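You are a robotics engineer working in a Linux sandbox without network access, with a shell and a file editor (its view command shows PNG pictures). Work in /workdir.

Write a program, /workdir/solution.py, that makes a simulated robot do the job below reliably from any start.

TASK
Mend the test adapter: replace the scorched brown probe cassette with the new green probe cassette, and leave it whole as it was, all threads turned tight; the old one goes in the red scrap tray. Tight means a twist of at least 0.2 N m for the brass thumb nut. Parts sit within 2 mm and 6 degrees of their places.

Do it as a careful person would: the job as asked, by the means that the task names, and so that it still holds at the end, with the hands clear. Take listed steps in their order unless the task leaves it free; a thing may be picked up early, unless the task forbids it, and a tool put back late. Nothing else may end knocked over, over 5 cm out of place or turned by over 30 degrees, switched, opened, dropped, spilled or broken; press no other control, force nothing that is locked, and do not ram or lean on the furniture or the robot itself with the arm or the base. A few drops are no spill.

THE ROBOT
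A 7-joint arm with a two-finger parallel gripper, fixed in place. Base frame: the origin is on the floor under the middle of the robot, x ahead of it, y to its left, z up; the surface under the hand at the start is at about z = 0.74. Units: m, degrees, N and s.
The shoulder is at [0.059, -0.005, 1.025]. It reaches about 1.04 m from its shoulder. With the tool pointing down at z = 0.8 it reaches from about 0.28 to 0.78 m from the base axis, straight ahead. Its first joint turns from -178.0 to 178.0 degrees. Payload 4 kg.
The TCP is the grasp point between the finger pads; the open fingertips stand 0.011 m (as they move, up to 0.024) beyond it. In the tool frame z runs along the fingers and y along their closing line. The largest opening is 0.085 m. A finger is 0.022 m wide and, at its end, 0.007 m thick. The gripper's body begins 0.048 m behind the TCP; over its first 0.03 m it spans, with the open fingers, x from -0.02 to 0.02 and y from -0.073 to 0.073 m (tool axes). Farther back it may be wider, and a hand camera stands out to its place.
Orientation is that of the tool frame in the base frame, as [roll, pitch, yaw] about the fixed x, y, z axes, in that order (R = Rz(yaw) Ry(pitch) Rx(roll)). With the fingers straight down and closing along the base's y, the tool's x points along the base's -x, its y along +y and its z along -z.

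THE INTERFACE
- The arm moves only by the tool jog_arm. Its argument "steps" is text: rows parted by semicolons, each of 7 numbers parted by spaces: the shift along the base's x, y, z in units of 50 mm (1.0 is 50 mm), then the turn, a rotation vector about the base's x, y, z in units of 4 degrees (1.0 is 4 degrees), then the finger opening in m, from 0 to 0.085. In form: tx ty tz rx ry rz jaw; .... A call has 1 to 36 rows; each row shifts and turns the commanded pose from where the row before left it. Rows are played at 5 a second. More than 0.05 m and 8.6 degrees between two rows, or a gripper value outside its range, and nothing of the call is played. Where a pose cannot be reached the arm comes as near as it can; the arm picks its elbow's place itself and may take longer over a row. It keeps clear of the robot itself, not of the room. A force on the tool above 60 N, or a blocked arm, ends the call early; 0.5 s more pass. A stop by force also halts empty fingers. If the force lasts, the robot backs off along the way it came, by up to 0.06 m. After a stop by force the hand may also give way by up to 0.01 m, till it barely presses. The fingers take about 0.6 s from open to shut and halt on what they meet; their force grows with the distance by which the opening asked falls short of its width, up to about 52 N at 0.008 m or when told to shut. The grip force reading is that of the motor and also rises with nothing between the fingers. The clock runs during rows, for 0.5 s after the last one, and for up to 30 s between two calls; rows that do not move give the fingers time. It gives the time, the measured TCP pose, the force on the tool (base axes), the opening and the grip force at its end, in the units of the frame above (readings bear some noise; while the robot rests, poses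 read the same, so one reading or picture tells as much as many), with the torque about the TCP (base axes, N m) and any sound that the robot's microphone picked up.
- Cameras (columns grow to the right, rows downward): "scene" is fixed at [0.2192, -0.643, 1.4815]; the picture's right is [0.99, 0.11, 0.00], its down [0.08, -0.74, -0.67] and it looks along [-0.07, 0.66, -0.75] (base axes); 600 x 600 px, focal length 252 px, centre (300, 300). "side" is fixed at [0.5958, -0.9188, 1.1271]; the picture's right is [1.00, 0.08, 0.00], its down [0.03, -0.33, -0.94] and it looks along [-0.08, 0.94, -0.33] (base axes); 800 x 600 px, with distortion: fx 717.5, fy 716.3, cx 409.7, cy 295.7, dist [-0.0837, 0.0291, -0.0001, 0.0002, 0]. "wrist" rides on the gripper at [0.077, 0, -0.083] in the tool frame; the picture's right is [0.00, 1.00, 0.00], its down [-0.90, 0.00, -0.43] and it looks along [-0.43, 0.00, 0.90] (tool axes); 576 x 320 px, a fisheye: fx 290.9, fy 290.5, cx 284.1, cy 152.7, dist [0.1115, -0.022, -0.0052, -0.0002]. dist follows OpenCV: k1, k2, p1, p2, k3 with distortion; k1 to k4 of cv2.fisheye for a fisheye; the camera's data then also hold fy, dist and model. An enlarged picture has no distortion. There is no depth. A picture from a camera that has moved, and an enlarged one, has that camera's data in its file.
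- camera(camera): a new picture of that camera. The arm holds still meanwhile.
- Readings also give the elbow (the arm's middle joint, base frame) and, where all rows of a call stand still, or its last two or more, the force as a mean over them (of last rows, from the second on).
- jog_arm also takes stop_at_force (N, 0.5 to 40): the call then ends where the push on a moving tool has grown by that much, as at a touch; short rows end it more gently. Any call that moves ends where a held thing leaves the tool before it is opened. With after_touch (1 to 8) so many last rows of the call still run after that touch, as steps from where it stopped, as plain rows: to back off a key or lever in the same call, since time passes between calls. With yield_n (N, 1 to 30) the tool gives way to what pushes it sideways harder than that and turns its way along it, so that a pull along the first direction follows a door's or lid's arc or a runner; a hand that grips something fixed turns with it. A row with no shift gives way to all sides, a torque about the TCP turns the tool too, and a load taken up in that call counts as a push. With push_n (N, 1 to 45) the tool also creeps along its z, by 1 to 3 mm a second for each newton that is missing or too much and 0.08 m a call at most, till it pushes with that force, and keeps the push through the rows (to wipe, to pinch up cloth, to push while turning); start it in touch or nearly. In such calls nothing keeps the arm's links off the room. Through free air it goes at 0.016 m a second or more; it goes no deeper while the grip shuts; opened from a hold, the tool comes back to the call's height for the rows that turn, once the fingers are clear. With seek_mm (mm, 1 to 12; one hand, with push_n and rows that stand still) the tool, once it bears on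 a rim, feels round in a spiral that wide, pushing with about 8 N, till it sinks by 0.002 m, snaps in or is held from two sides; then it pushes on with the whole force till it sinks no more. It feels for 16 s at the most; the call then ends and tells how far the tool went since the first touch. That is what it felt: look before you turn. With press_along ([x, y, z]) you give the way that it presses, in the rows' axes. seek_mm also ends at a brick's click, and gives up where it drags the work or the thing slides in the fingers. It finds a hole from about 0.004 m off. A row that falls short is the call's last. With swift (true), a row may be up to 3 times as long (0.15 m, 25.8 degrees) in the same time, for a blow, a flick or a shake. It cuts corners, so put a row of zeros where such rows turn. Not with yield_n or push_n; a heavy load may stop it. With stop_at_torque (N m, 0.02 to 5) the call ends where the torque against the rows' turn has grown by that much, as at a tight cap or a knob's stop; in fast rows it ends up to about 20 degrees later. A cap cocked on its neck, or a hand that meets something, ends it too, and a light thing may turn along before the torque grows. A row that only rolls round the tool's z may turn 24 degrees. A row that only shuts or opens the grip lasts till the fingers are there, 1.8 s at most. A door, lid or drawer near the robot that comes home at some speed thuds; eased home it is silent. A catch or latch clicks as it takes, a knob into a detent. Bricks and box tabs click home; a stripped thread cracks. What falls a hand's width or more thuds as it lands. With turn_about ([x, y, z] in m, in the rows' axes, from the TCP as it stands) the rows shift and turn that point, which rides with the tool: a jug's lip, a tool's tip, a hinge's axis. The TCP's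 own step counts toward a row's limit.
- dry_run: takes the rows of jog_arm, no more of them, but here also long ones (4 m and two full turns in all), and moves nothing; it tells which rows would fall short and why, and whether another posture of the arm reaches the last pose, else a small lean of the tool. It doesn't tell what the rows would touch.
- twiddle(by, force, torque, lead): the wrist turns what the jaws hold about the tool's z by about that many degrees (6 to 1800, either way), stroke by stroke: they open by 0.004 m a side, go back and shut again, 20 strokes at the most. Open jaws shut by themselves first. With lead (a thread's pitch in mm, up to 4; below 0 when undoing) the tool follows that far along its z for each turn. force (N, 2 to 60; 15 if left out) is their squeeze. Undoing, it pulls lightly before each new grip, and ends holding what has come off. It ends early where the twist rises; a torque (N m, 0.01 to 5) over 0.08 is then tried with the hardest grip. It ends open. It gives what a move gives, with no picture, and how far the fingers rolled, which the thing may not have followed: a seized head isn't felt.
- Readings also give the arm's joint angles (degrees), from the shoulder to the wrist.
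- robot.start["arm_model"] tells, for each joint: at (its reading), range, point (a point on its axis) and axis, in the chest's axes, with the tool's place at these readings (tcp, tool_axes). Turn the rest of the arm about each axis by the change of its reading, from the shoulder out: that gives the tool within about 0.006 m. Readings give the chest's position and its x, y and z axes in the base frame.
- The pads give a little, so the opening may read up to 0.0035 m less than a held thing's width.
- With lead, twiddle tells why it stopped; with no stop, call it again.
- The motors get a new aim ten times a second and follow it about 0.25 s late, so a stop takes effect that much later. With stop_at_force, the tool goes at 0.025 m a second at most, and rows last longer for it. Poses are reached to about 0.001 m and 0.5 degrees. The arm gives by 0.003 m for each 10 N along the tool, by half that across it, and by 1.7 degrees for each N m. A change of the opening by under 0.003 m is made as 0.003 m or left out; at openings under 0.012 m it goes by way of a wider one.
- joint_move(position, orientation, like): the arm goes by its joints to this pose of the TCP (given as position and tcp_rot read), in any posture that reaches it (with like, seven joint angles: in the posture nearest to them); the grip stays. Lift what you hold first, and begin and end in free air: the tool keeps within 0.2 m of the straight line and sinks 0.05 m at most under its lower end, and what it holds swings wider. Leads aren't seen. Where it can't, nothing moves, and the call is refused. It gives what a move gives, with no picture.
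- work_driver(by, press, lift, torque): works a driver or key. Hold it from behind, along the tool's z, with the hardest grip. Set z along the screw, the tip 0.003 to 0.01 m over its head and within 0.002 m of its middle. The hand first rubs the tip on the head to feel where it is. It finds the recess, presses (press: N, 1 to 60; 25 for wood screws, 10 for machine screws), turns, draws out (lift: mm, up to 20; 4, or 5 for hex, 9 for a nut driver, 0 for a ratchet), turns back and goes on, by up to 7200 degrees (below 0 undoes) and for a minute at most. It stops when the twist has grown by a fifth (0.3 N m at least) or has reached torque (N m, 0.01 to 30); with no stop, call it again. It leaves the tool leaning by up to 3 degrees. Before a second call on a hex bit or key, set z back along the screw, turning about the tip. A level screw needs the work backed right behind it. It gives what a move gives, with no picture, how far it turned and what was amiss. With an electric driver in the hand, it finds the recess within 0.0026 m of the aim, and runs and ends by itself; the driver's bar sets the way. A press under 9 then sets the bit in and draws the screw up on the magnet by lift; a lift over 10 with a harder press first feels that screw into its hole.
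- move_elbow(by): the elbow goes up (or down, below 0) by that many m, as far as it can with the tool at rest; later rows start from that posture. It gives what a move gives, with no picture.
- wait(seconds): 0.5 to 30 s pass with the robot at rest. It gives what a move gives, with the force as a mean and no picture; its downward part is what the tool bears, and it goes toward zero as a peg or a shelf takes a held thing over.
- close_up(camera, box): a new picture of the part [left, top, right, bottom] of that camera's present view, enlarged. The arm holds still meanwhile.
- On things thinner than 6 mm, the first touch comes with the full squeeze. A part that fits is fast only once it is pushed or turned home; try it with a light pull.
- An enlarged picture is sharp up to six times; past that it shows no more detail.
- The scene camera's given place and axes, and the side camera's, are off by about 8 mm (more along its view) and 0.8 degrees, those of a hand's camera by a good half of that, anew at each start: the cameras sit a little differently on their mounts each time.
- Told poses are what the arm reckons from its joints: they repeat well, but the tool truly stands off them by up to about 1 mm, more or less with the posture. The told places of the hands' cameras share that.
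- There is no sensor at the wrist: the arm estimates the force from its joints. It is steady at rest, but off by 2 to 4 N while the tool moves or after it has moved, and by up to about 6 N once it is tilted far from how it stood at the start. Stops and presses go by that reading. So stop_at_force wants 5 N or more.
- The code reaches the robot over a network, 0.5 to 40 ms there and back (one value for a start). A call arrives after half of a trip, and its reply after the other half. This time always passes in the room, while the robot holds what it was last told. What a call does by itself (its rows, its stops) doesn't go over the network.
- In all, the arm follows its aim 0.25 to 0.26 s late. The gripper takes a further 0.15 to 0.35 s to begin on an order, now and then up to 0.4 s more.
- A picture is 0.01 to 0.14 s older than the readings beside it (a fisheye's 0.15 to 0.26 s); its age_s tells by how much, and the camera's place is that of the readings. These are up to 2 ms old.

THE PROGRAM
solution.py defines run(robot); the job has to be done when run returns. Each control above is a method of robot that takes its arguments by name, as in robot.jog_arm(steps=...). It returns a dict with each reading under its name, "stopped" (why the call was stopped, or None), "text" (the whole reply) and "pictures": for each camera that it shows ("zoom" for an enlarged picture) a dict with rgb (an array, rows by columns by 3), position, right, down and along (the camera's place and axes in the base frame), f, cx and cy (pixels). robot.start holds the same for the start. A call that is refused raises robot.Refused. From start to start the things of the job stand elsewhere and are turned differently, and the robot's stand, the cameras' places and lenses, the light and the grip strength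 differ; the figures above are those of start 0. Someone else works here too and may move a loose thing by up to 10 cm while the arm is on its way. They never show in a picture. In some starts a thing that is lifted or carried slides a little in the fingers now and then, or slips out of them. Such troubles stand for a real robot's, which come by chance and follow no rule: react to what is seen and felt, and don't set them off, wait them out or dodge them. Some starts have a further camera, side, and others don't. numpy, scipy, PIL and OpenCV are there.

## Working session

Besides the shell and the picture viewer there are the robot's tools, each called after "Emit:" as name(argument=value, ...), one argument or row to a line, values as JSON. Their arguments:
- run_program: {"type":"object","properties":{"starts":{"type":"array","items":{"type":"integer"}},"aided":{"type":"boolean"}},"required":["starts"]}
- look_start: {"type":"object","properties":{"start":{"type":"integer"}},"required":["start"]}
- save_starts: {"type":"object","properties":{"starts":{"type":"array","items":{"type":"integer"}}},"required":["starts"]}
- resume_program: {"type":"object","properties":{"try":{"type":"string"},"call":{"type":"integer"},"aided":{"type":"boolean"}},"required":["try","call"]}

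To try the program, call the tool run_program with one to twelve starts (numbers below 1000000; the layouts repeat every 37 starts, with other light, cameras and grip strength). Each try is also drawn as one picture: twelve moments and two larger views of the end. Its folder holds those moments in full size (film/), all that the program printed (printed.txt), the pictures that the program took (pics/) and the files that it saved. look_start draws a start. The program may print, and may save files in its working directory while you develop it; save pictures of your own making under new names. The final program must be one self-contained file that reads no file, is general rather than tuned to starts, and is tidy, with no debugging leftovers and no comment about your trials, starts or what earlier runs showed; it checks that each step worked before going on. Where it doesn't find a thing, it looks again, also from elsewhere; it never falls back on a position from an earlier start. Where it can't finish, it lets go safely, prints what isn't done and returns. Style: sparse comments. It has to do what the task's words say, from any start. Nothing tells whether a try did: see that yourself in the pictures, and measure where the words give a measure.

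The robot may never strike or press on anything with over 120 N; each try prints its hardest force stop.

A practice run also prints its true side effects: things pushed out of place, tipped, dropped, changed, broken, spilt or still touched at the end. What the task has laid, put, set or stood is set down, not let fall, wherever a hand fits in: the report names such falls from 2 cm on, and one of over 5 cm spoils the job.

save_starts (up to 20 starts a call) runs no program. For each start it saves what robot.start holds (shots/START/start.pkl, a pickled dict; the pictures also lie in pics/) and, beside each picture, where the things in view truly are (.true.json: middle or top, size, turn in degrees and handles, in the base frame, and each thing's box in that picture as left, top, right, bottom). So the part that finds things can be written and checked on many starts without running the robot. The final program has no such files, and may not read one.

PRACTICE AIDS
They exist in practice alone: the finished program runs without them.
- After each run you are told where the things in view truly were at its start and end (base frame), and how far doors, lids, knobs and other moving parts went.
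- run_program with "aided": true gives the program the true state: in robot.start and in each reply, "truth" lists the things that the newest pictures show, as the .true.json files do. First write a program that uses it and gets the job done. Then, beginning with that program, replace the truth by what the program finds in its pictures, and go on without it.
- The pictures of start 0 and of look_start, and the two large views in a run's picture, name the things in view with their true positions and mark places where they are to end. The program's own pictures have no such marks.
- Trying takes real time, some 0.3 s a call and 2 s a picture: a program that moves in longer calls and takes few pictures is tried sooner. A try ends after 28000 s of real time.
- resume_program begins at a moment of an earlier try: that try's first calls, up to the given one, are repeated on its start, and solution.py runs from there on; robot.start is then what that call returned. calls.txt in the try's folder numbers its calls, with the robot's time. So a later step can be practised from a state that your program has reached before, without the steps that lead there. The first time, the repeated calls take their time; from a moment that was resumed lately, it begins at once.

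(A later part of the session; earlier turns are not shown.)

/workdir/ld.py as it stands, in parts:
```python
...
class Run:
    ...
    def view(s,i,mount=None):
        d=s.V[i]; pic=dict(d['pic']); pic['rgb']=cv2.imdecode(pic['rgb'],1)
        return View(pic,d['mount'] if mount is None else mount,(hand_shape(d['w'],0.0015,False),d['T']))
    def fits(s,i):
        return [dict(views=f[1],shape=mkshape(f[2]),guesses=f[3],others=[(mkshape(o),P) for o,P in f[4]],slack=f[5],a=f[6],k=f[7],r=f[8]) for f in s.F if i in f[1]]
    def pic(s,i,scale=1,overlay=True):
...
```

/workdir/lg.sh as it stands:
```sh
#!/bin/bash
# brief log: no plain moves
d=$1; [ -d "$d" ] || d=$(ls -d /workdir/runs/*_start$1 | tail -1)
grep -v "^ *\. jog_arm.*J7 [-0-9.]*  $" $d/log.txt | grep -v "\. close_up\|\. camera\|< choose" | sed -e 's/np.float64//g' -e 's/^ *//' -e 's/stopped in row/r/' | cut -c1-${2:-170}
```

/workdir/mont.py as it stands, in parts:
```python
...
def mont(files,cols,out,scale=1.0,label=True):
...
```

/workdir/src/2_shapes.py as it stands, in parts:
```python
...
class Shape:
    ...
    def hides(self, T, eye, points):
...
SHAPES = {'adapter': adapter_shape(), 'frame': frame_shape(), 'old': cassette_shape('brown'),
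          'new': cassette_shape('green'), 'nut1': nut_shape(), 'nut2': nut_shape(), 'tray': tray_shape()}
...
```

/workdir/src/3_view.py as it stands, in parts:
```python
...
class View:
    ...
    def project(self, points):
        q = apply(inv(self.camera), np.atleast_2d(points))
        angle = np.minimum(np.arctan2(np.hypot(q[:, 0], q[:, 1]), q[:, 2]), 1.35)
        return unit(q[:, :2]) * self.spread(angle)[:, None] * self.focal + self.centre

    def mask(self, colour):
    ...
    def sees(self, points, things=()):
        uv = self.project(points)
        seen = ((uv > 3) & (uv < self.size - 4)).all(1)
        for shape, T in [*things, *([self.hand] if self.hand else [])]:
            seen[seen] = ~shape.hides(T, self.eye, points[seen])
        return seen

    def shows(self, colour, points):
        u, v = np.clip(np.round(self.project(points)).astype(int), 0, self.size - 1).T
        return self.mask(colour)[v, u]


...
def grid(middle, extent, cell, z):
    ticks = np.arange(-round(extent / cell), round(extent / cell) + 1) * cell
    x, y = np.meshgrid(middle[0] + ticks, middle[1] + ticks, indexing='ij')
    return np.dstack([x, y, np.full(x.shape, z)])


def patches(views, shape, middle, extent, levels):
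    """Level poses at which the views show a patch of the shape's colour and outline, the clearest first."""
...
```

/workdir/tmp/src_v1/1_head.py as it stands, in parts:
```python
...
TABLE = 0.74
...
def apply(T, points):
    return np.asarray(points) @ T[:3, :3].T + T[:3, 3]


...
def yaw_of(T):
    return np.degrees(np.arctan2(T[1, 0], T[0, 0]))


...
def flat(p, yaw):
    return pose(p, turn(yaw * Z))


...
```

View /workdir/runs/014_start32/film.png

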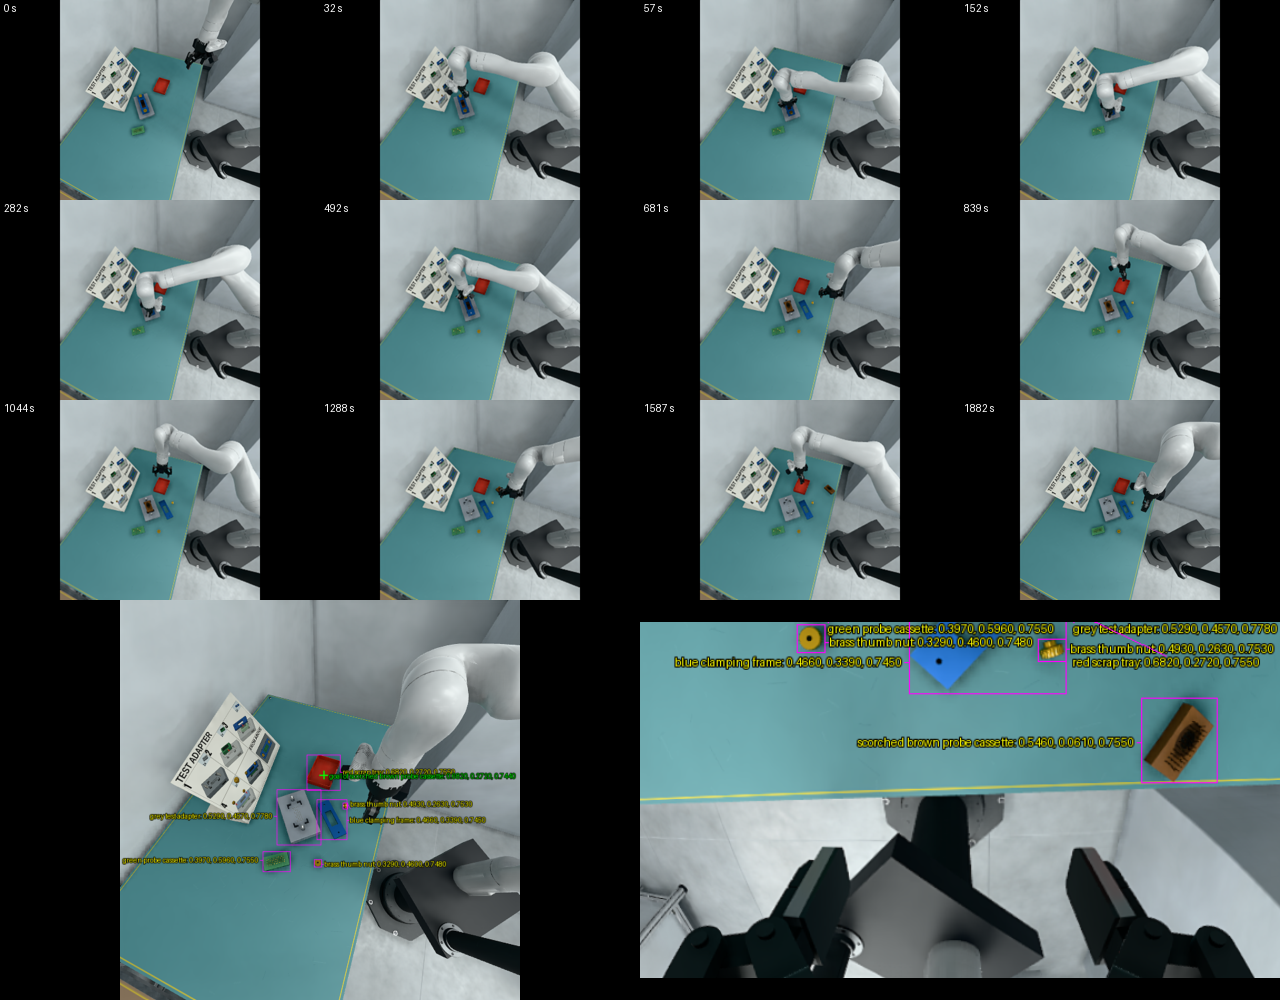

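```bash
cd /workdir && python3 ld.py 014_start32 3 0.8 -0 -1 29 -30 32 33
```

```text
(no output)
```

View /workdir/tmp/a.png

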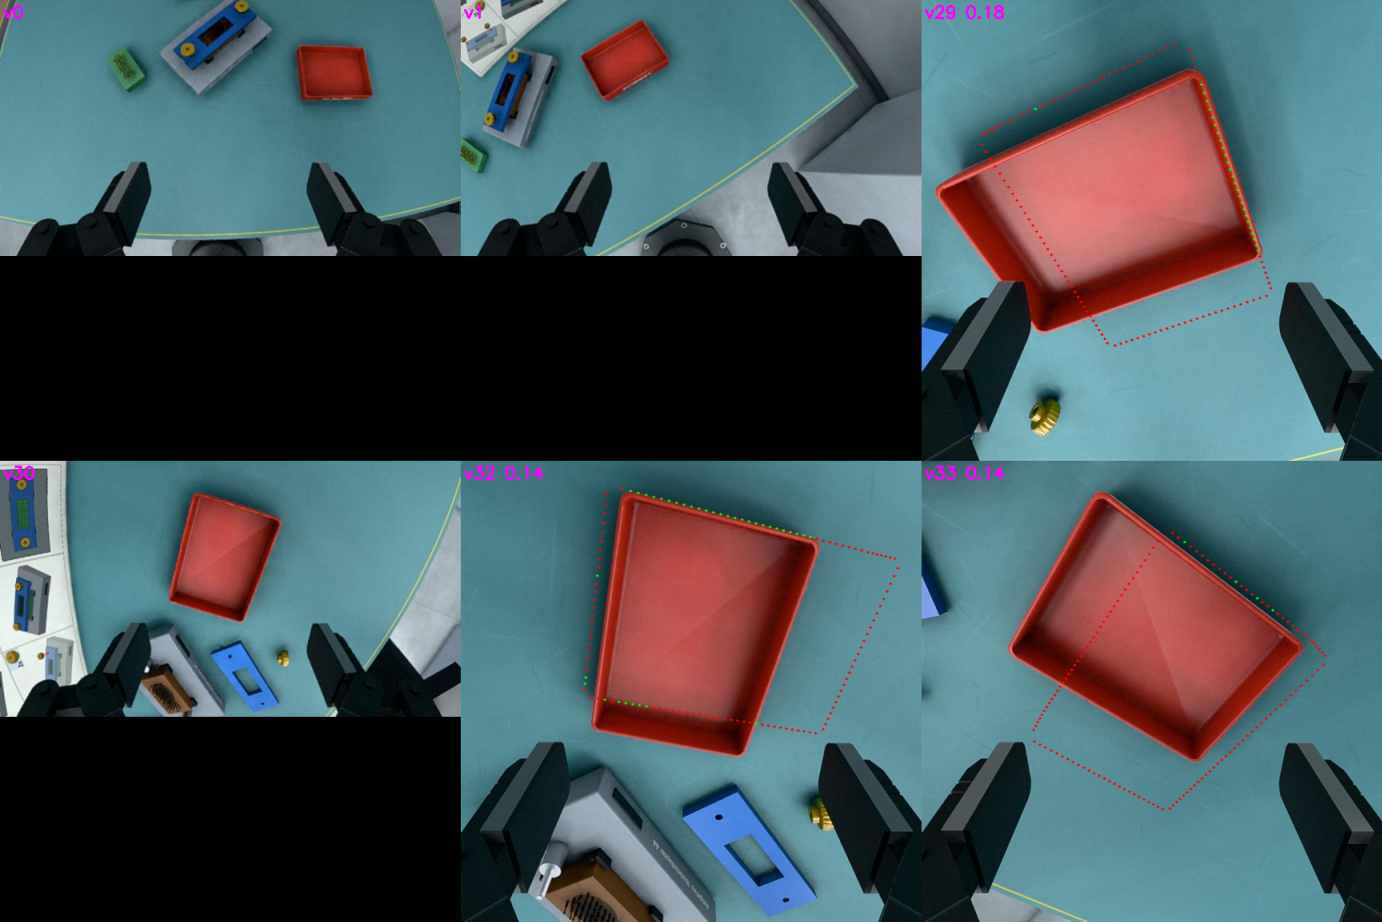

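```bash
cd /workdir && cat > t3.py <<'E'
from ld import *
import sys
R=Run(sys.argv[1]); ims=[]
pal={'table':(128,128,0),'blue':(255,0,0),'green':(0,255,0),'brass':(0,255,255),'brown':(0,80,160),'red':(0,0,255),'grey':(160,160,160),'glare':(255,255,255)}
for i in map(int,sys.argv[2:]):
    v=R.view(i); m=np.zeros_like(v.picture['rgb'])
    for c in ('grey','table','blue','green','brass','brown','red','glare'): m[v.mask(c)]=pal[c]
    ims+= [v.picture['rgb'][:,:,::-1].copy(),m]
mont(ims,4,'tmp/a.png',0.6,label=False)
E
python3 t3.py 014_start32 0 29 32 33; python3 - <<'E'
import sys; sys.path.insert(0,'/workdir')
from ld import *
R=Run('014_start32'); v=R.view(29)
for p in [(200,250),(250,300),(250,200),(280,220),(150,330),(340,260)]: print(p,v.hsv[p],v.rgb[p])
E
```

```text
(200, 250) [2.3513 0.486  0.8574] [218.6334 116.5413 112.3773]
(250, 300) [2.205  0.5157 0.8482] [216.2944 108.8442 104.7448]
(250, 200) [2.4395 0.4646 0.8969] [228.7114 126.7741 122.4538]
(280, 220) [2.6602 0.4517 0.8822] [224.9617 127.8552 123.35  ]
(150, 330) [2.4866 0.4921 0.703 ] [179.2766  94.7123  91.0562]
(340, 260) [6.5245 0.9462 0.3722] [94.9188 14.8766  5.1107]
```

View /workdir/tmp/a.png

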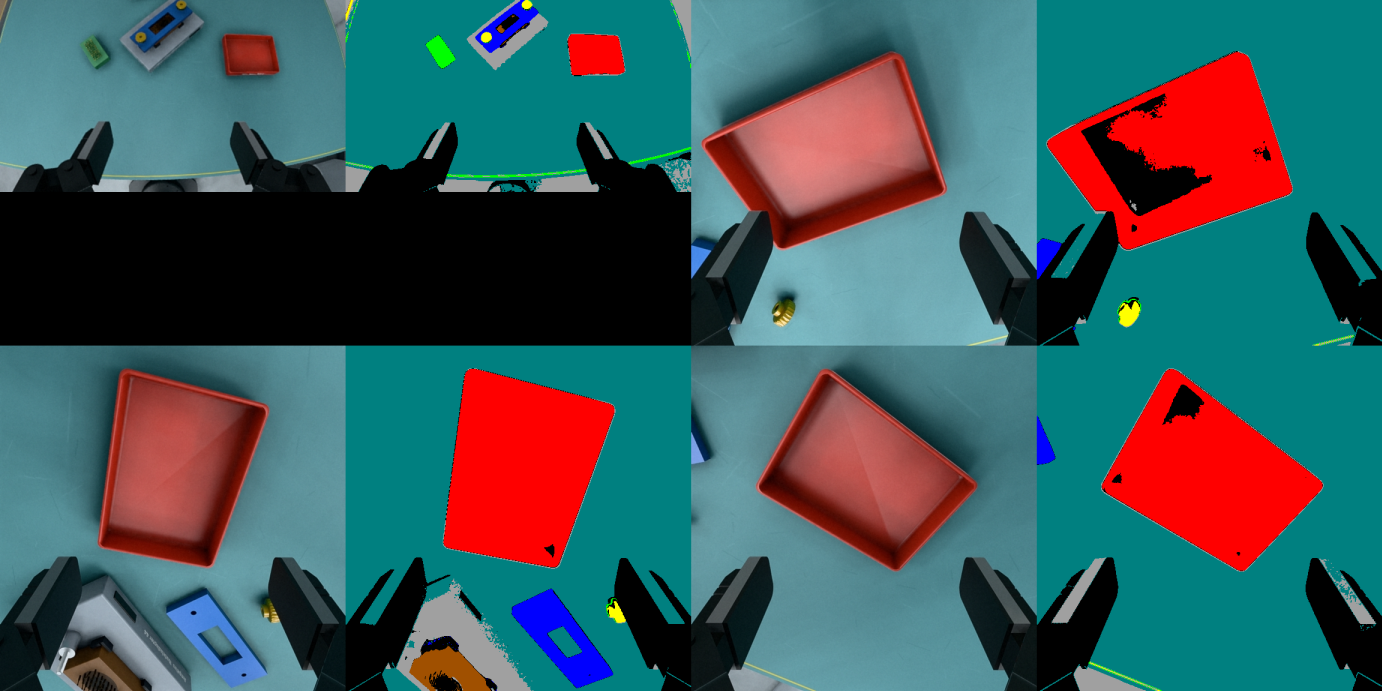

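```bash
cd /workdir && cat > t4.py <<'E'
from ld import *
R=Run('014_start32'); views=[R.view(i) for i in (32,33)]
shape=SHAPES['tray']; cell=0.003
below = grid((0, 0), 0.6 * shape.size[0] + 0.01, cell, -0.001)
ims=[]
for yaw in (0,42,90,132):
    inside = shape.hides(flat((0, 0, 0), yaw), 10 * Z, below.reshape(-1, 3)).reshape(below.shape[:2])
    ims.append(cv2.resize(np.uint8(np.dstack([inside*255]*3)),(300,300),interpolation=0))
plane = grid((0.6807,0.2735), .125, cell, TABLE + shape.size[2] / 2); points = plane.reshape(-1, 3)
seen = np.array([view.sees(points) for view in views])
shown = seen & [view.shows(shape.colour, points) for view in views]
share = np.float32(shown.sum(0) / np.maximum(seen.sum(0), 1)).reshape(plane.shape[:2])
ims.append(cv2.resize(np.uint8(np.dstack([share*255]*3)),(300,300),interpolation=0))
mont(ims,5,'tmp/a.png',0.8,label=False)
print([ (T[:3,3],yaw_of(T)) for T in patches(views,shape,(0.6807,0.2735),.125,[TABLE])])
E
python3 t4.py
```

```text
[(array([0.6957, 0.2465, 0.74  ]), np.float64(42.0))]
```

View /workdir/tmp/a.png

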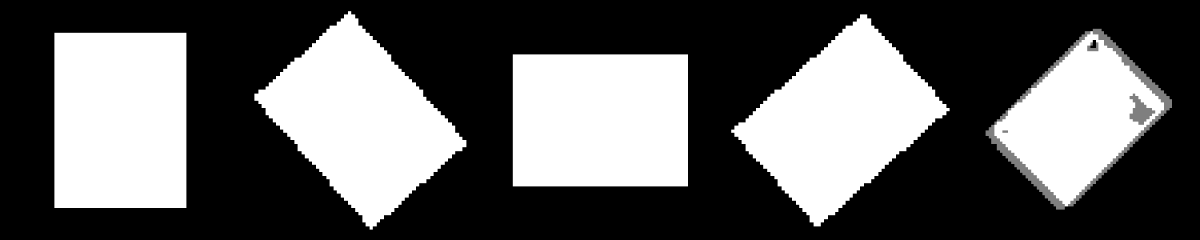

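```bash
cd /workdir && ./lg.sh 1 175 | grep -v "twiddle\|TOUCH\|< feel\|> lower" | sed -n '12,330p'
```

```text
fit [v4] grey n 6 score 0.86 <0.6338 -0.0201 0.7505 y44.1 t0.8> d [1.1, -8.9, -0.7] (0.1s)
fit [v5] grey n 6 score 0.86 <0.6245 -0.0097 0.7505 y44.0 t0.8> d [-8.2, 1.5, -0.8] (0.1s)
fit [v6] grey n 6 score 0.91 <0.6266 -0.0089 0.7518 y44.0 t0.5> d [-6.2, 2.3, 0.6] (0.1s)
mount [[0.0028, 0.0023, 0.0131, 0.4806, 0.5824, 0.2422] <0.6268 -0.0168 0.7400 y44.1 t0.0>] [(0.81), (0.87), (0.81), (0.91)]
< calibrate = True (11.2s)
< sightings new [v0 v1 v2] [0.6099, 0.0125, 0.74] 0.6 [0.74] = [<0.5199 0.2105 0.7400 y120.0 t0.0>] (0.5s)
< sightings tray [v0 v1 v2] [0.6099, 0.0125, 0.74] 0.6 [0.74] = [<0.5769 -0.2965 0.7400 y90.0 t0.0>] (0.7s)
> take_off nut1
> take nut1
> unscrew nut1
> approach nut1
fit [v7] grey n 3 score 0.93 <0.6266 -0.0162 0.7400 y44.2 t0.0> d [-0.2, 0.6, 0.0] (0.1s)
fit [v7] brass n 6 score 0.90 <0.6739 0.0298 0.8041 y44.2 t0.0> d [-0.0, 0.1, 0.1] (0.0s)
TRUTH nut [([0.673, 0.029, 0.815], 55.0, 0), ([0.579, -0.064, 0.812], -135.0, 0)]
> approach nut1
fit [v8] grey n 3 score 0.87 <0.6266 -0.0159 0.7400 y44.1 t0.0> d [0.0, 0.3, 0.0] (0.1s)
fit [v8] brass n 6 score 0.91 <0.6740 0.0301 0.8064 y44.1 t0.0> d [-0.0, 0.1, -0.4] (0.0s)
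TRUTH nut [([0.673, 0.029, 0.817], -117.0, 0), ([0.579, -0.064, 0.812], -135.0, 0)]
> approach nut1
fit [v9] grey n 3 score 0.89 <0.6267 -0.0161 0.7400 y44.1 t0.0> d [0.1, -0.2, 0.0] (0.0s)
fit [v9] brass n 6 score 0.91 <0.6742 0.0298 0.8089 y44.1 t0.0> d [-0.0, 0.1, 0.2] (0.0s)
TRUTH adapter [([0.626, -0.017, 0.778], -135.0, 0)]
TRUTH nut [([0.673, 0.029, 0.825], -35.0, 0), ([0.579, -0.064, 0.812], -135.0, 0)]
TRUTH nut [([0.673, 0.029, 0.824], -35.0, 0), ([0.579, -0.064, 0.812], -135.0, 0)]
> lift nut1 <0.6734 0.0282 0.8152 y-136.0 t0.3>
TRUTH nut [([0.673, 0.029, 0.852], -35.0, 0), ([0.579, -0.064, 0.812], -135.0, 0)]
fit [v10] brass n 105 score 0.94 <0.6743 0.0285 0.8433 y0.1 t0.2> d [0.6, -0.2, -0.1] (0.0s)
< lift = True (2.1s)
> park nut1
< free_spot nut1 = [0.65, 0.1799, 0.74] (0.2s)
TRUTH nut [([0.651, 0.18, 0.844], 160.0, 0), ([0.579, -0.064, 0.812], -135.0, 0)]
TRUTH nut [([0.651, 0.181, 0.844], 160.0, 0), ([0.579, -0.064, 0.812], -135.0, 0)]
fit [v11] brass n 105 score 0.99 <0.6516 0.1817 0.8353 y-165.1 t0.2> d [1.2, 1.4, 0.2] (0.0s)
TRUTH nut [([0.65, 0.18, 0.76], 160.0, 0), ([0.579, -0.064, 0.812], -135.0, 0)]
TRUTH nut [([0.65, 0.181, 0.748], 160.0, 0), ([0.579, -0.064, 0.812], -135.0, 0)]
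< lower = -0.001261 (1.3s)
> release nut1 <0.6500 0.1799 0.7400 y-165.0 t0.0> table
fit [v12] brass n 3 score 0.89 <0.6513 0.1813 0.7400 y-164.9 t0.0> d [1.3, 1.4, -0.0] (0.0s)
> take_off nut2
> take nut2
> unscrew nut2
> approach nut2
fit [v13] grey n 3 score 0.84 <0.6281 -0.0169 0.7400 y44.0 t0.0> d [1.3, -0.8, -0.0] (0.1s)
fit [v13] brass n 6 score 0.91 <0.5806 -0.0628 0.8039 y44.0 t0.0> d [-0.0, 0.0, -0.1] (0.0s)
TRUTH nut [([0.65, 0.181, 0.748], 160.0, 0), ([0.579, -0.064, 0.815], 54.0, 0)]
> approach nut2
fit [v14] grey n 3 score 0.84 <0.6278 -0.0169 0.7400 y44.1 t0.0> d [-0.3, 0.1, -0.0] (0.2s)
fit [v14] brass n 6 score 0.35 <0.5804 -0.0627 0.8064 y44.1 t0.0> d [-0.0, 0.1, 0.8] (0.2s)
! approach Trouble('the thumb nut is not where it should be')
! unscrew Trouble('the thumb nut is not where it should be')
! take Trouble('the thumb nut is not where it should be')
! take_off Trouble('the thumb nut is not where it should be')
> free_hand
. wait 0.5 t 394.9 [0.5806, -0.0631, 0.8598] [-179.9, 0.1, 0.1] F [-1.0, -1.8, 1.6] w 0.0467 J7 6.9  
> search nut2
< sightings nut2 [v15 v16] [0.5804, -0.0628, 0.76] 0.25 = [<0.5804 -0.0628 0.8100 y0.0 t0.0> <0.8174 -0.0268 0.7700 y0.0 t0.0> <0.8174 -0.2998 0.7700 y0.0 t0.0> <0.7904 -0.041
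> recognise nut2 <0.5804 -0.0628 0.8100 y0.0 t0.0>
< sightings nut2 [v17 v18] [0.5804, -0.0628, 0.818] 0.0625 arr = [<0.5804 -0.0628 0.8100 y0.0 t0.0> <0.5594 -0.0868 0.7600 y0.0 t0.0>] (0.1s)
< sightings nut2 [v17 v18] [0.5804, -0.0628, 0.818] 0.0625 [0.74] = [] (0.0s)
fit [v17 v18] brass n 38 score 0.62 <0.5787 -0.0634 0.8054 y-14.7 t5.9> d [-1.6, -0.6, -4.6] (2.7s)
< recognise = True (5.9s)
> take_off nut2
> take nut2
> unscrew nut2
> approach nut2
fit [v19] grey n 3 score 0.79 <0.6277 -0.0168 0.7400 y44.1 t0.0> d [-0.1, 0.0, -0.0] (0.2s)
fit [v19] brass n 6 score 0.85 <0.5802 -0.0628 0.8064 y-14.8 t0.0> d [-0.0, 0.1, 1.0] (0.0s)
TRUTH nut [([0.65, 0.181, 0.748], 160.0, 0), ([0.579, -0.064, 0.817], -118.0, 0)]
> approach nut2
fit [v20] grey n 3 score 0.84 <0.6275 -0.0168 0.7400 y44.1 t0.0> d [-0.1, 0.0, -0.0] (0.2s)
fit [v20] brass n 6 score 0.91 <0.5801 -0.0627 0.8089 y44.1 t0.0> d [-0.0, 0.1, -0.0] (0.0s)
TRUTH adapter [([0.625, -0.017, 0.778], -135.0, 0)]
TRUTH nut [([0.65, 0.181, 0.748], 160.0, 0), ([0.579, -0.064, 0.823], -108.0, 0)]
> lift nut2 <0.5795 -0.0645 0.8152 y-126.3 t0.4>
TRUTH nut [([0.65, 0.181, 0.748], 160.0, 0), ([0.579, -0.064, 0.851], -108.0, 0)]
fit [v21] brass n 105 score 0.95 <0.5799 -0.0646 0.8423 y9.9 t0.2> d [0.2, -0.3, -1.1] (0.0s)
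< lift = True (1.6s)
> park nut2
< free_spot nut2 = [0.48, -0.1401, 0.74] (0.2s)
TRUTH nut [([0.65, 0.181, 0.748], 160.0, 0), ([0.481, -0.14, 0.844], 47.0, 0)]
fit [v22] brass n 105 score 0.95 <0.4818 -0.1393 0.8344 y164.9 t0.2> d [1.2, 0.7, -0.4] (0.0s)
TRUTH nut [([0.65, 0.181, 0.748], 160.0, 0), ([0.48, -0.14, 0.76], 47.0, 0)]
TRUTH nut [([0.65, 0.181, 0.748], 160.0, 0), ([0.48, -0.14, 0.748], 47.0, 0)]
< lower = -0.0006659 (1.3s)
> release nut2 <0.4800 -0.1401 0.7400 y165.0 t0.0> table
fit [v23] brass n 3 score 0.40 <0.4816 -0.1392 0.7400 y165.0 t0.0> d [1.6, 0.9, -0.0] (0.1s)
! release Trouble('the thumb nut is not where it should be')
! park Trouble('the thumb nut is not where it should be')
! take_off Trouble('the thumb nut is not where it should be')
> free_hand
. wait 0.5 t 572.7 [0.4806, -0.1403, 0.8594] [180.0, 0.3, -15.1] F [-1.3, -1.2, 1.0] w 0.0853 J7 5.1  
> search nut2
< sightings nut2 [v24 v25] [0.48, -0.1401, 0.76] 0.25 = [<0.4830 -0.1401 0.7500 y0.0 t0.0> <0.2550 0.0159 0.7400 y0.0 t0.0> <0.2790 0.0069 0.7600 y0.0 t0.0> <0.3180 -0.0081 0.
> recognise nut2 <0.4830 -0.1401 0.7500 y0.0 t0.0>
< sightings nut2 [v26 v27] [0.483, -0.1401, 0.758] 0.0625 arr = [<0.4830 -0.1401 0.7500 y0.0 t0.0>] (0.1s)
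< sightings nut2 [v26 v27] [0.483, -0.1401, 0.758] 0.0625 [0.74] = [<0.4800 -0.1401 0.7400 y0.0 t0.0>] (0.0s)
fit [v26 v27] brass n 76 score 0.62 <0.4780 -0.1381 0.7395 y-8.2 t12.1> d [-5.0, 2.0, -10.5] (4.8s)
< recognise = True (7.9s)
> take_off frame
> take frame
> approach frame
fit [v28] grey n 3 score 0.91 <0.6263 -0.0166 0.7400 y44.1 t0.0> d [-1.2, 0.2, -0.0] (0.1s)
fit [v28] blue n 1 score 0.88 <0.6263 -0.0166 0.7938 y44.1 t0.0> d [-0.0, 0.0, -0.2] (0.0s)
> shut_on frame
fit [v29] blue n 1 score 0.92 <0.6264 -0.0166 0.7936 y44.0 t0.0> d [0.1, 0.0, -0.1] (0.1s)
> lift frame <0.6264 -0.0166 0.7936 y44.0 t0.0>
TRUTH frame [([0.626, -0.017, 0.828], -135.0, 0)]
. jog_arm 6 12 t 617.1 [0.6266, -0.0172, 0.86] [179.8, 0.0, 44.0] F [1.3, -0.5, 1.6] w 0.0304 J7 39.4 r 5: the held thing left the tool 
TRUTH frame [([0.626, -0.018, 0.799], -135.0, 0)]
! lift Trouble('r 5: the held thing left the tool; the commanded pose is now the measured one')
! take Trouble('r 5: the held thing left the tool; the commanded pose is now the measured one')
! take_off Trouble('r 5: the held thing left the tool; the commanded pose is now the measured one')
> free_hand
. wait 0.5 t 618.1 [0.6266, -0.0172, 0.86] [179.8, -0.1, 44.0] F [1.3, -0.5, 1.6] w 0.0 J7 39.4  
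> search frame
< sightings frame [v30 v31] [0.6271, -0.0168, 0.76] 0.25 = [<0.6271 -0.0168 0.8000 y42.0 t0.0> <0.8371 -0.1638 0.8000 y60.0 t0.0>] (0.9s)
> recognise frame <0.6271 -0.0168 0.8000 y42.0 t0.0>
< sightings frame [v32 v33] [0.6271, -0.0168, 0.805] 0.132 arr = [<0.6271 -0.0168 0.8000 y42.0 t0.0>] (0.5s)
< sightings frame [v32 v33] [0.6271, -0.0168, 0.805] 0.132 [0.74] = [<0.6151 -0.0318 0.7400 y36.0 t0.0>] (0.1s)
fit [v32 v33] blue n 18 score 0.82 <0.6264 -0.0173 0.7923 y44.1 t0.7> d [-0.7, -0.5, -7.7] (0.2s)
< recognise = True (4.0s)
> take_off frame
> take frame
> approach frame
fit [v34] grey n 3 score 0.85 <0.6262 -0.0167 0.7400 y44.2 t0.0> d [-0.2, -0.1, -0.0] (0.1s)
fit [v34] blue n 1 score 0.82 <0.6260 -0.0170 0.7936 y44.2 t0.0> d [-0.2, 0.4, 1.3] (0.0s)
> shut_on frame
fit [v35] blue n 1 score 0.91 <0.6260 -0.0169 0.7937 y44.1 t0.1> d [-0.0, 0.1, 0.1] (0.0s)
TRUTH frame [([0.625, -0.017, 0.799], -135.0, 0)]
> lift frame <0.6260 -0.0169 0.7937 y44.1 t0.1>
TRUTH frame [([0.625, -0.017, 0.827], -135.0, 0)]
TRUTH frame [([0.625, -0.017, 0.843], -135.0, 0)]
TRUTH frame [([0.625, -0.017, 0.842], -135.0, 0)]
fit [v36] blue n 105 score 0.97 <0.6254 -0.0163 0.8369 y44.1 t0.3> d [-0.6, 0.2, -0.0] (0.0s)
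< lift = True (2.3s)
> park frame
< free_spot frame = [0.48, 0.4199, 0.74] (0.2s)
TRUTH frame [([0.478, 0.418, 0.842], -134.0, 0)]
TRUTH frame [([0.478, 0.42, 0.843], -134.0, 0)]
TRUTH frame [([0.479, 0.419, 0.839], -135.0, 0)]
TRUTH frame [([0.479, 0.419, 0.84], -135.0, 0)]
fit [v37] blue n 105 score 0.90 <0.4796 0.4205 0.8349 y44.7 t0.1> d [-0.1, 0.6, -3.2] (0.0s)
< free_spot frame = [0.49, 0.4199, 0.74] (0.2s)
TRUTH frame [([0.489, 0.418, 0.841], -134.0, 0)]
fit [v38] blue n 105 score 0.89 <0.4894 0.4196 0.8357 y45.2 t0.1> d [0.2, 0.2, 0.1] (0.0s)
TRUTH frame [([0.49, 0.419, 0.841], -134.0, 0)]
TRUTH frame [([0.49, 0.418, 0.757], -134.0, 0)]
TRUTH frame [([0.49, 0.418, 0.745], -134.0, 0)]
TRUTH frame [([0.491, 0.419, 0.745], -134.0, 0)]
< lower = -0.000723 (1.4s)
> release frame <0.4900 0.4199 0.7400 y45.0 t0.0> table
fit [v39] blue n 3 score 0.95 <0.4915 0.4201 0.7400 y45.2 t0.0> d [1.5, 0.2, -0.0] (0.1s)
> scrap
fit [v40] red n 3 score 0.89 <0.5756 -0.2901 0.7400 y89.3 t0.0> d [-1.3, 6.3, -0.0] (0.1s)
> take old
> approach old
fit [v41] grey n 3 score 0.98 <0.6266 -0.0166 0.7400 y44.1 t0.0> d [0.5, 0.1, 0.0] (0.1s)
fit [v41] brown n 1 score 0.98 <0.6266 -0.0165 0.7741 y44.0 t0.0> d [-0.0, 0.1, 0.1] (0.0s)
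> shut_on old
fit [v42] brown n 1 score 0.98 <0.6264 -0.0163 0.7737 y44.0 t0.1> d [-0.2, 0.3, -0.3] (0.0s)
> lift old <0.6264 -0.0163 0.7737 y44.0 t0.1>
TRUTH old [([0.626, -0.017, 0.817], -135.0, 0)]
TRUTH old [([0.626, -0.017, 0.85], -135.0, 0)]
fit [v43] brown n 105 score 1.00 <0.6260 -0.0159 0.8345 y44.2 t0.1> d [-0.7, 0.8, 0.1] (0.0s)
< lift = True (2.4s)
TRUTH old [([0.574, -0.289, 0.85], 90.0, 0)]
fit [v44] brown n 105 score 0.97 <0.5759 -0.2891 0.8348 y-90.5 t0.8> d [0.4, 1.8, 0.2] (0.0s)
fit [v44] red n 3 score 1.00 <0.5766 -0.2909 0.7400 y89.4 t0.0> d [1.1, -0.8, 0.0] (0.0s)
TRUTH old [([0.575, -0.291, 0.85], 90.0, 0)]
TRUTH old [([0.575, -0.291, 0.851], 90.0, 0)]
TRUTH old [([0.575, -0.292, 0.79], 90.0, 0)]
TRUTH old [([0.575, -0.292, 0.759], 90.0, 0)]
< lower = -3.485e-07 (1.9s)
> release old <0.5766 -0.2909 0.7440 y-90.6 t0.0> tray
fit [v45] red n 3 score 0.98 <0.5759 -0.2907 0.7400 y89.3 t0.0> d [-0.7, 0.3, 0.0] (0.0s)
fit [v45] brown n 3 score 0.94 <0.5765 -0.2923 0.7440 y-90.5 t0.0> d [0.6, -1.7, -0.0] (0.0s)
> put_on new
> take new
> approach new
fit [v46] green n 3 score 0.98 <0.5205 0.2081 0.7400 y117.5 t0.0> d [0.7, -2.5, -0.0] (0.1s)
> shut_on new
fit [v47] green n 3 score 0.96 <0.5206 0.2080 0.7400 y117.5 t0.0> d [0.1, -0.0, 0.0] (0.0s)
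TRUTH new [([0.521, 0.208, 0.755], -62.0, 0)]
> lift new <0.5206 0.2080 0.7400 y117.5 t0.0>
TRUTH new [([0.52, 0.209, 0.783], -62.0, 0)]
TRUTH new [([0.52, 0.209, 0.852], -62.0, 0)]
fit [v48] green n 105 score 0.89 <0.5220 0.2092 0.8359 y117.0 t0.1> d [1.4, 0.5, -0.7] (0.0s)
< lift = True (2.6s)
> seat new
TRUTH new [([0.628, -0.017, 0.848], 44.0, 0)]
TRUTH new [([0.628, -0.017, 0.846], 45.0, 0)]
fit [v49] green n 105 score 0.99 <0.6285 -0.0157 0.8303 y-135.8 t0.1> d [1.4, 0.5, -4.2] (0.1s)
fit [v49] grey n 3 score 0.97 <0.6271 -0.0167 0.7400 y44.1 t0.0> d [0.5, -0.1, 0.0] (0.1s)
TRUTH new [([0.626, -0.017, 0.802], 45.0, 0)]
fit [v50] green n 105 score 1.00 <0.6269 -0.0158 0.7859 y-135.8 t0.1> d [-0.0, -0.1, -0.2] (0.1s)
fit [v50] grey n 3 score 0.96 <0.6266 -0.0164 0.7400 y44.1 t0.0> d [-0.5, 0.3, -0.0] (0.0s)
TRUTH new [([0.626, -0.016, 0.802], 45.0, 0)]
TRUTH new [([0.626, -0.018, 0.802], 45.0, 0)]
TRUTH new [([0.626, -0.018, 0.789], 45.0, 0)]
< lower = -0.0003016 (1.2s)
> release new <0.6266 -0.0164 0.7740 y44.1 t0.0> adapter
fit [v51] grey n 3 score 0.95 <0.6267 -0.0168 0.7400 y44.0 t0.0> d [0.1, -0.4, -0.0] (0.1s)
fit [v51] green n 1 score 0.98 <0.6267 -0.0168 0.7740 y44.0 t0.0> d [-0.0, -0.0, -0.0] (0.0s)
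> put_on frame
> take frame
> approach frame
fit [v52] blue n 3 score 0.94 <0.4914 0.4198 0.7400 y45.2 t0.0> d [-0.1, -0.3, 0.0] (0.1s)
> shut_on frame
fit [v53] blue n 3 score 0.94 <0.4915 0.4203 0.7400 y45.3 t0.0> d [0.1, 0.5, -0.0] (0.0s)
TRUTH frame [([0.49, 0.419, 0.745], -134.0, 0)]
> lift frame <0.4915 0.4203 0.7400 y45.3 t0.0>
TRUTH frame [([0.49, 0.419, 0.773], -134.0, 0)]
TRUTH frame [([0.491, 0.418, 0.842], -134.0, 0)]
fit [v54] blue n 105 score 0.98 <0.4913 0.4196 0.8364 y45.0 t0.2> d [-0.7, 0.7, -0.3] (0.1s)
< lift = True (2.5s)
> seat frame
TRUTH frame [([0.626, -0.018, 0.842], -135.0, 0)]
TRUTH frame [([0.627, -0.018, 0.842], -135.0, 0)]
fit [v55] blue n 105 score 0.97 <0.6270 -0.0172 0.8366 y44.1 t0.1> d [0.1, -0.4, -0.1] (0.0s)
fit [v55] grey n 3 score 0.97 <0.6268 -0.0168 0.7400 y44.0 t0.0> d [0.1, 0.0, -0.0] (0.0s)
TRUTH frame [([0.627, -0.018, 0.824], -135.0, 0)]
fit [v56] blue n 105 score 0.98 <0.6274 -0.0168 0.8188 y44.1 t0.1> d [-0.3, 0.1, 0.1] (0.0s)
fit [v56] grey n 3 score 0.95 <0.6266 -0.0166 0.7400 y44.0 t0.0> d [-0.2, 0.2, -0.0] (0.0s)
TRUTH frame [([0.626, -0.017, 0.824], -135.0, 0)]
TRUTH frame [([0.627, -0.017, 0.799], -135.0, 0)]
< lower = -0.000172 (1.9s)
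> release frame <0.6266 -0.0166 0.7940 y44.0 t0.0> adapter
fit [v57] grey n 3 score 0.89 <0.6272 -0.0165 0.7400 y44.0 t0.0> d [0.5, 0.0, 0.0] (0.1s)
fit [v57] blue n 1 score 0.86 <0.6272 -0.0166 0.7940 y44.0 t0.0> d [0.0, -0.0, 0.0] (0.1s)
> put_on nut1
> take nut1
> approach nut1
fit [v58] brass n 3 score 0.74 <0.6511 0.1813 0.7400 y-164.8 t0.0> d [-0.3, 0.1, -0.0] (0.1s)
> shut_on nut1
fit [v59] brass n 3 score 0.93 <0.6513 0.1818 0.7400 y-165.0 t0.0> d [0.2, 0.4, -0.0] (0.0s)
TRUTH nut [([0.65, 0.181, 0.748], 160.0, 2), ([0.48, -0.14, 0.748], 47.0, 0)]
> lift nut1 <0.6513 0.1818 0.7400 y-165.0 t0.0>
TRUTH nut [([0.65, 0.181, 0.776], 160.0, 2), ([0.48, -0.14, 0.748], 47.0, 0)]
TRUTH nut [([0.65, 0.181, 0.843], 160.0, 2), ([0.48, -0.14, 0.748], 47.0, 0)]
fit [v60] brass n 105 score 0.95 <0.6506 0.1824 0.8347 y-164.7 t0.2> d [-0.4, 0.9, -0.4] (0.0s)
< lift = True (2.9s)
> seat nut1
TRUTH nut [([0.674, 0.029, 0.844], 143.0, 2), ([0.48, -0.14, 0.748], 47.0, 0)]
fit [v61] brass n 105 score 0.95 <0.6748 0.0296 0.8349 y179.2 t0.1> d [-0.4, 0.5, -0.0] (0.1s)
fit [v61] grey n 3 score 0.77 <0.6274 -0.0156 0.7400 y44.0 t0.0> d [0.2, 0.9, -0.0] (0.2s)
TRUTH nut [([0.675, 0.03, 0.828], 143.0, 2), ([0.48, -0.14, 0.748], 47.0, 0)]
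fit [v62] brass n 105 score 0.97 <0.6755 0.0305 0.8192 y179.3 t0.1> d [0.1, -0.4, 0.0] (0.0s)
fit [v62] grey n 3 score 0.75 <0.6273 -0.0158 0.7400 y44.0 t0.0> d [-0.1, -0.2, -0.0] (0.1s)
TRUTH nut [([0.673, 0.029, 0.828], 143.0, 1), ([0.48, -0.14, 0.748], 47.0, 0)]
TRUTH adapter [([0.626, -0.017, 0.778], -135.0, 0)]
TRUTH nut [([0.673, 0.029, 0.818], 143.0, 0), ([0.48, -0.14, 0.748], 47.0, 0)]
< lower = -0.0006853 (1.7s)
> release nut1 <0.6748 0.0300 0.8100 y44.0 t0.0> adapter
fit [v63] grey n 3 score 0.81 <0.6275 -0.0160 0.7400 y44.0 t0.0> d [0.1, -0.2, -0.0] (0.2s)
fit [v63] brass n 6 score 0.88 <0.6750 0.0298 0.8109 y44.0 t0.0> d [-0.0, 0.0, 0.9] (0.0s)
> tighten nut1
> approach nut1
fit [v64] grey n 3 score 0.79 <0.6275 -0.0159 0.7400 y43.9 t0.0> d [0.0, 0.2, -0.0] (0.1s)
fit [v64] brass n 6 score 0.87 <0.6750 0.0300 0.8109 y43.9 t0.0> d [-0.0, 0.0, 0.0] (0.0s)
TRUTH nut [([0.673, 0.029, 0.816], -39.0, 0), ([0.48, -0.14, 0.748], 47.0, 0)]
> approach nut1
fit [v65] grey n 3 score 0.79 <0.6274 -0.0161 0.7400 y43.9 t0.0> d [-0.1, -0.2, 0.0] (0.2s)
fit [v65] brass n 6 score 0.36 <0.6750 0.0297 0.8085 y43.9 t0.0> d [-0.0, 0.0, -0.0] (0.1s)
! approach Trouble('the thumb nut is not where it should be')
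! tighten Trouble('the thumb nut is not where it should be')
> free_hand
. wait 0.5 t 934.2 [0.6755, 0.0297, 0.8596] [-179.9, 0.3, -0.3] F [-0.1, -1.1, 0.0] w 0.0472 J7 -3.0  
> search nut1
< sightings nut1 [v66 v67] [0.675, 0.0297, 0.76] 0.25 = [<0.6750 0.0297 0.8100 y0.0 t0.0> <0.8640 0.0837 0.8100 y0.0 t0.0> <0.8310 0.0777 0.7900 y0.0 t0.0> <0.9120 0.1137 0.74
> recognise nut1 <0.6750 0.0297 0.8100 y0.0 t0.0>
< sightings nut1 [v68 v69] [0.675, 0.0297, 0.818] 0.0625 arr = [<0.6720 0.0297 0.8100 y0.0 t0.0> <0.6570 0.0087 0.7700 y0.0 t0.0>] (0.1s)
< sightings nut1 [v68 v69] [0.675, 0.0297, 0.818] 0.0625 [0.74] = [] (0.0s)
fit [v68 v69] brass n 38 score 0.64 <0.6733 0.0290 0.8069 y-16.9 t4.2> d [1.4, -0.7, -3.1] (2.2s)
< recognise = True (4.7s)
> tighten nut1
> approach nut1
fit [v70] grey n 3 score 0.80 <0.6275 -0.0162 0.7400 y43.9 t0.0> d [0.1, -0.1, -0.0] (0.2s)
fit [v70] brass n 6 score 0.37 <0.6750 0.0297 0.8084 y43.9 t0.0> d [0.6, 0.2, 1.5] (0.1s)
! approach Trouble('the thumb nut is not where it should be')
! tighten Trouble('the thumb nut is not where it should be')
> free_hand
. wait 0.5 t 956.4 [0.6745, 0.0298, 0.859] [180.0, 0.3, -0.2] F [-0.6, -1.1, 0.4] w 0.0472 J7 -2.4  
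> search nut1
< sightings nut1 [v71 v72] [0.6744, 0.0295, 0.76] 0.25 = [<0.6744 0.0295 0.8100 y0.0 t0.0> <0.8934 -0.2075 0.8000 y0.0 t0.0> <0.9114 0.1135 0.7400 y0.0 t0.0> <0.8904 0.0985 0.
> recognise nut1 <0.6744 0.0295 0.8100 y0.0 t0.0>
< sightings nut1 [v73 v74] [0.6744, 0.0295, 0.818] 0.0625 arr = [<0.6744 0.0295 0.8100 y0.0 t0.0> <0.6594 0.0085 0.7700 y0.0 t0.0> <0.6594 0.0505 0.7700 y0.0 t0.0>] (0.1s)
< sightings nut1 [v73 v74] [0.6744, 0.0295, 0.818] 0.0625 [0.74] = [] (0.0s)
fit [v73 v74] brass n 38 score 0.62 <0.6740 0.0290 0.8064 y-14.4 t3.0> d [-0.5, -0.4, -3.6] (1.9s)
< recognise = True (4.8s)
> tighten nut1
> approach nut1
fit [v75] grey n 3 score 0.78 <0.6277 -0.0161 0.7400 y44.0 t0.0> d [0.2, 0.1, 0.0] (0.1s)
fit [v75] brass n 6 score 0.43 <0.6746 0.0298 0.8077 y-14.4 t0.0> d [-0.0, 0.1, 1.3] (0.1s)
! approach Trouble('the thumb nut is not where it should be')
! tighten Trouble('the thumb nut is not where it should be')
> free_hand
. wait 0.5 t 980.3 [0.6743, 0.0296, 0.8595] [179.7, 0.0, 0.1] F [-0.7, -0.2, 2.6] w 0.0472 J7 -2.0  
> search nut1
< sightings nut1 [v76 v77] [0.6746, 0.0297, 0.76] 0.25 = [<0.6746 0.0297 0.8100 y0.0 t0.0> <0.8546 0.0897 0.7400 y0.0 t0.0> <0.9146 0.1167 0.7700 y0.0 t0.0> <0.8876 0.1017 0.7
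> recognise nut1 <0.6746 0.0297 0.8100 y0.0 t0.0>
< sightings nut1 [v78 v79] [0.6746, 0.0297, 0.818] 0.0625 arr = [<0.6746 0.0297 0.8100 y0.0 t0.0> <0.6596 0.0507 0.7700 y0.0 t0.0>] (0.1s)
< sightings nut1 [v78 v79] [0.6746, 0.0297, 0.818] 0.0625 [0.74] = [] (0.0s)
fit [v78 v79] brass n 38 score 0.65 <0.6736 0.0294 0.8069 y-13.1 t3.5> d [-1.1, -0.3, -3.1] (2.2s)
< recognise = True (4.7s)
> tighten nut1
> approach nut1
fit [v80] grey n 3 score 0.76 <0.6277 -0.0162 0.7400 y43.9 t0.0> d [0.1, -0.0, -0.0] (0.2s)
fit [v80] brass n 6 score 0.93 <0.6745 0.0298 0.8073 y-13.5 t0.0> d [-0.0, 0.0, 0.5] (0.0s)
TRUTH nut [([0.673, 0.029, 0.813], 138.0, 0), ([0.48, -0.14, 0.748], 47.0, 0)]
> approach nut1
fit [v81] grey n 3 score 0.78 <0.6277 -0.0160 0.7400 y43.9 t0.0> d [-0.1, 0.2, -0.0] (0.1s)
fit [v81] brass n 6 score 0.36 <0.6752 0.0298 0.8059 y43.9 t0.0> d [-0.0, 0.0, 1.4] (0.1s)
! approach Trouble('the thumb nut is not where it should be')
! tighten Trouble('the thumb nut is not where it should be')
> free_hand
. wait 0.5 t 1079.8 [0.6753, 0.0294, 0.8598] [179.8, 0.0, -0.3] F [0.4, -0.9, 2.1] w 0.0472 J7 -3.0  
> search nut1
< sightings nut1 [v82 v83] [0.6752, 0.0298, 0.76] 0.25 = [<0.6752 0.0298 0.8100 y0.0 t0.0> <0.5012 -0.1232 0.7700 y0.0 t0.0> <0.8492 0.0958 0.7500 y0.0 t0.0> <0.8312 0.0778 0.
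> recognise nut1 <0.6752 0.0298 0.8100 y0.0 t0.0>
```

```bash
cd /workdir && python3 - <<'E'
from ld import *
R=Run('014_start1'); ims=[]
for i in (13,14,23,58,65,80,26,27):
    f=[f for f in R.fits(i) if f['shape'].colour=='brass'][0]; v=R.view(i); c=v.project(apply(f['r'][1],0.01*Z))[0].astype(int)
    raw=cv2.resize(v.picture['rgb'][:,:,::-1],None,fx=2,fy=2,interpolation=cv2.INTER_CUBIC); ov=R.pic(i,2)
    m=cv2.resize(np.uint8(np.dstack([v.mask('brass')*255]*3)),None,fx=2,fy=2,interpolation=0)
    s=np.s_[2*c[1]-120:2*c[1]+120,2*c[0]-120:2*c[0]+120]
    ims+=[raw[s],ov[s],m[s]]
    sp=apply(f['r'][1],f['shape'].spots); sp=sp[v.sees(sp,[(f['shape'],f['r'][1])])]; u=np.round(v.project(sp)).astype(int)
    print(i,round(f['r'][0],2),v.hsv[u[:,1],u[:,0]].round(2).tolist())
mont(ims,6,'tmp/a.png',1,label=False)
E
```

```text
13 0.91 [[42.0, 0.33000001311302185, 1.0], [41.18000030517578, 0.3400000035762787, 1.0], [41.47999954223633, 0.36000001430511475, 1.0], [41.59000015258789, 0.3100000023841858, 1.0], [41.25, 0.3499999940395355, 1.0], [41.650001525878906, 0.27000001072883606, 1.0]]
14 0.35 [[36.720001220703125, 0.3499999940395355, 0.949999988079071], [36.70000076293945, 0.36000001430511475, 0.949999988079071], [37.349998474121094, 0.3700000047683716, 0.9599999785423279], [36.9900016784668, 0.3400000035762787, 0.949999988079071], [36.58000183105469, 0.3499999940395355, 0.949999988079071], [36.5099983215332, 0.3100000023841858, 0.9599999785423279]]
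23 0.4 [[37.0099983215332, 0.3199999928474426, 0.9700000286102295], [37.90999984741211, 0.41999998688697815, 0.9700000286102295], [36.38999938964844, 0.30000001192092896, 0.9900000095367432], [37.34000015258789, 0.4000000059604645, 0.9800000190734863], [35.810001373291016, 0.28999999165534973, 0.9800000190734863], [37.630001068115234, 0.38999998569488525, 0.9700000286102295]]
58 0.74 [[37.040000915527344, 0.36000001430511475, 0.9700000286102295], [38.59000015258789, 0.5099999904632568, 0.9700000286102295], [36.970001220703125, 0.3499999940395355, 0.9900000095367432], [38.72999954223633, 0.47999998927116394, 0.9700000286102295], [36.869998931884766, 0.3400000035762787, 0.9900000095367432], [38.0, 0.46000000834465027, 0.9800000190734863]]
65 0.36 [[36.75, 0.36000001430511475, 1.0], [37.40999984741211, 0.33000001311302185, 1.0], [37.209999084472656, 0.3400000035762787, 1.0], [36.619998931884766, 0.28999999165534973, 1.0], [37.72999954223633, 0.33000001311302185, 1.0], [37.58000183105469, 0.25, 1.0]]
80 0.93 [[39.380001068115234, 0.33000001311302185, 1.0], [40.65999984741211, 0.25, 1.0], [40.189998626708984, 0.3400000035762787, 1.0], [41.0, 0.25999999046325684, 1.0], [40.290000915527344, 0.3700000047683716, 1.0], [40.66999816894531, 0.2800000011920929, 1.0]]
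26 0.62 [[42.79999923706055, 0.7099999785423279, 1.0], [43.02000045776367, 0.7400000095367432, 0.9900000095367432], [43.70000076293945, 0.800000011920929, 0.9399999976158142], [43.70000076293945, 0.7900000214576721, 0.9399999976158142], [44.25, 0.8199999928474426, 0.8700000047683716], [43.90999984741211, 0.8100000023841858, 0.8799999952316284]]
27 0.62 [[42.0, 0.4399999976158142, 1.0], [42.16999816894531, 0.4399999976158142, 1.0], [42.11000061035156, 0.5400000214576721, 1.0], [41.91999816894531, 0.5400000214576721, 1.0], [42.38999938964844, 0.6600000262260437, 1.0], [42.09000015258789, 0.6800000071525574, 1.0]]
```

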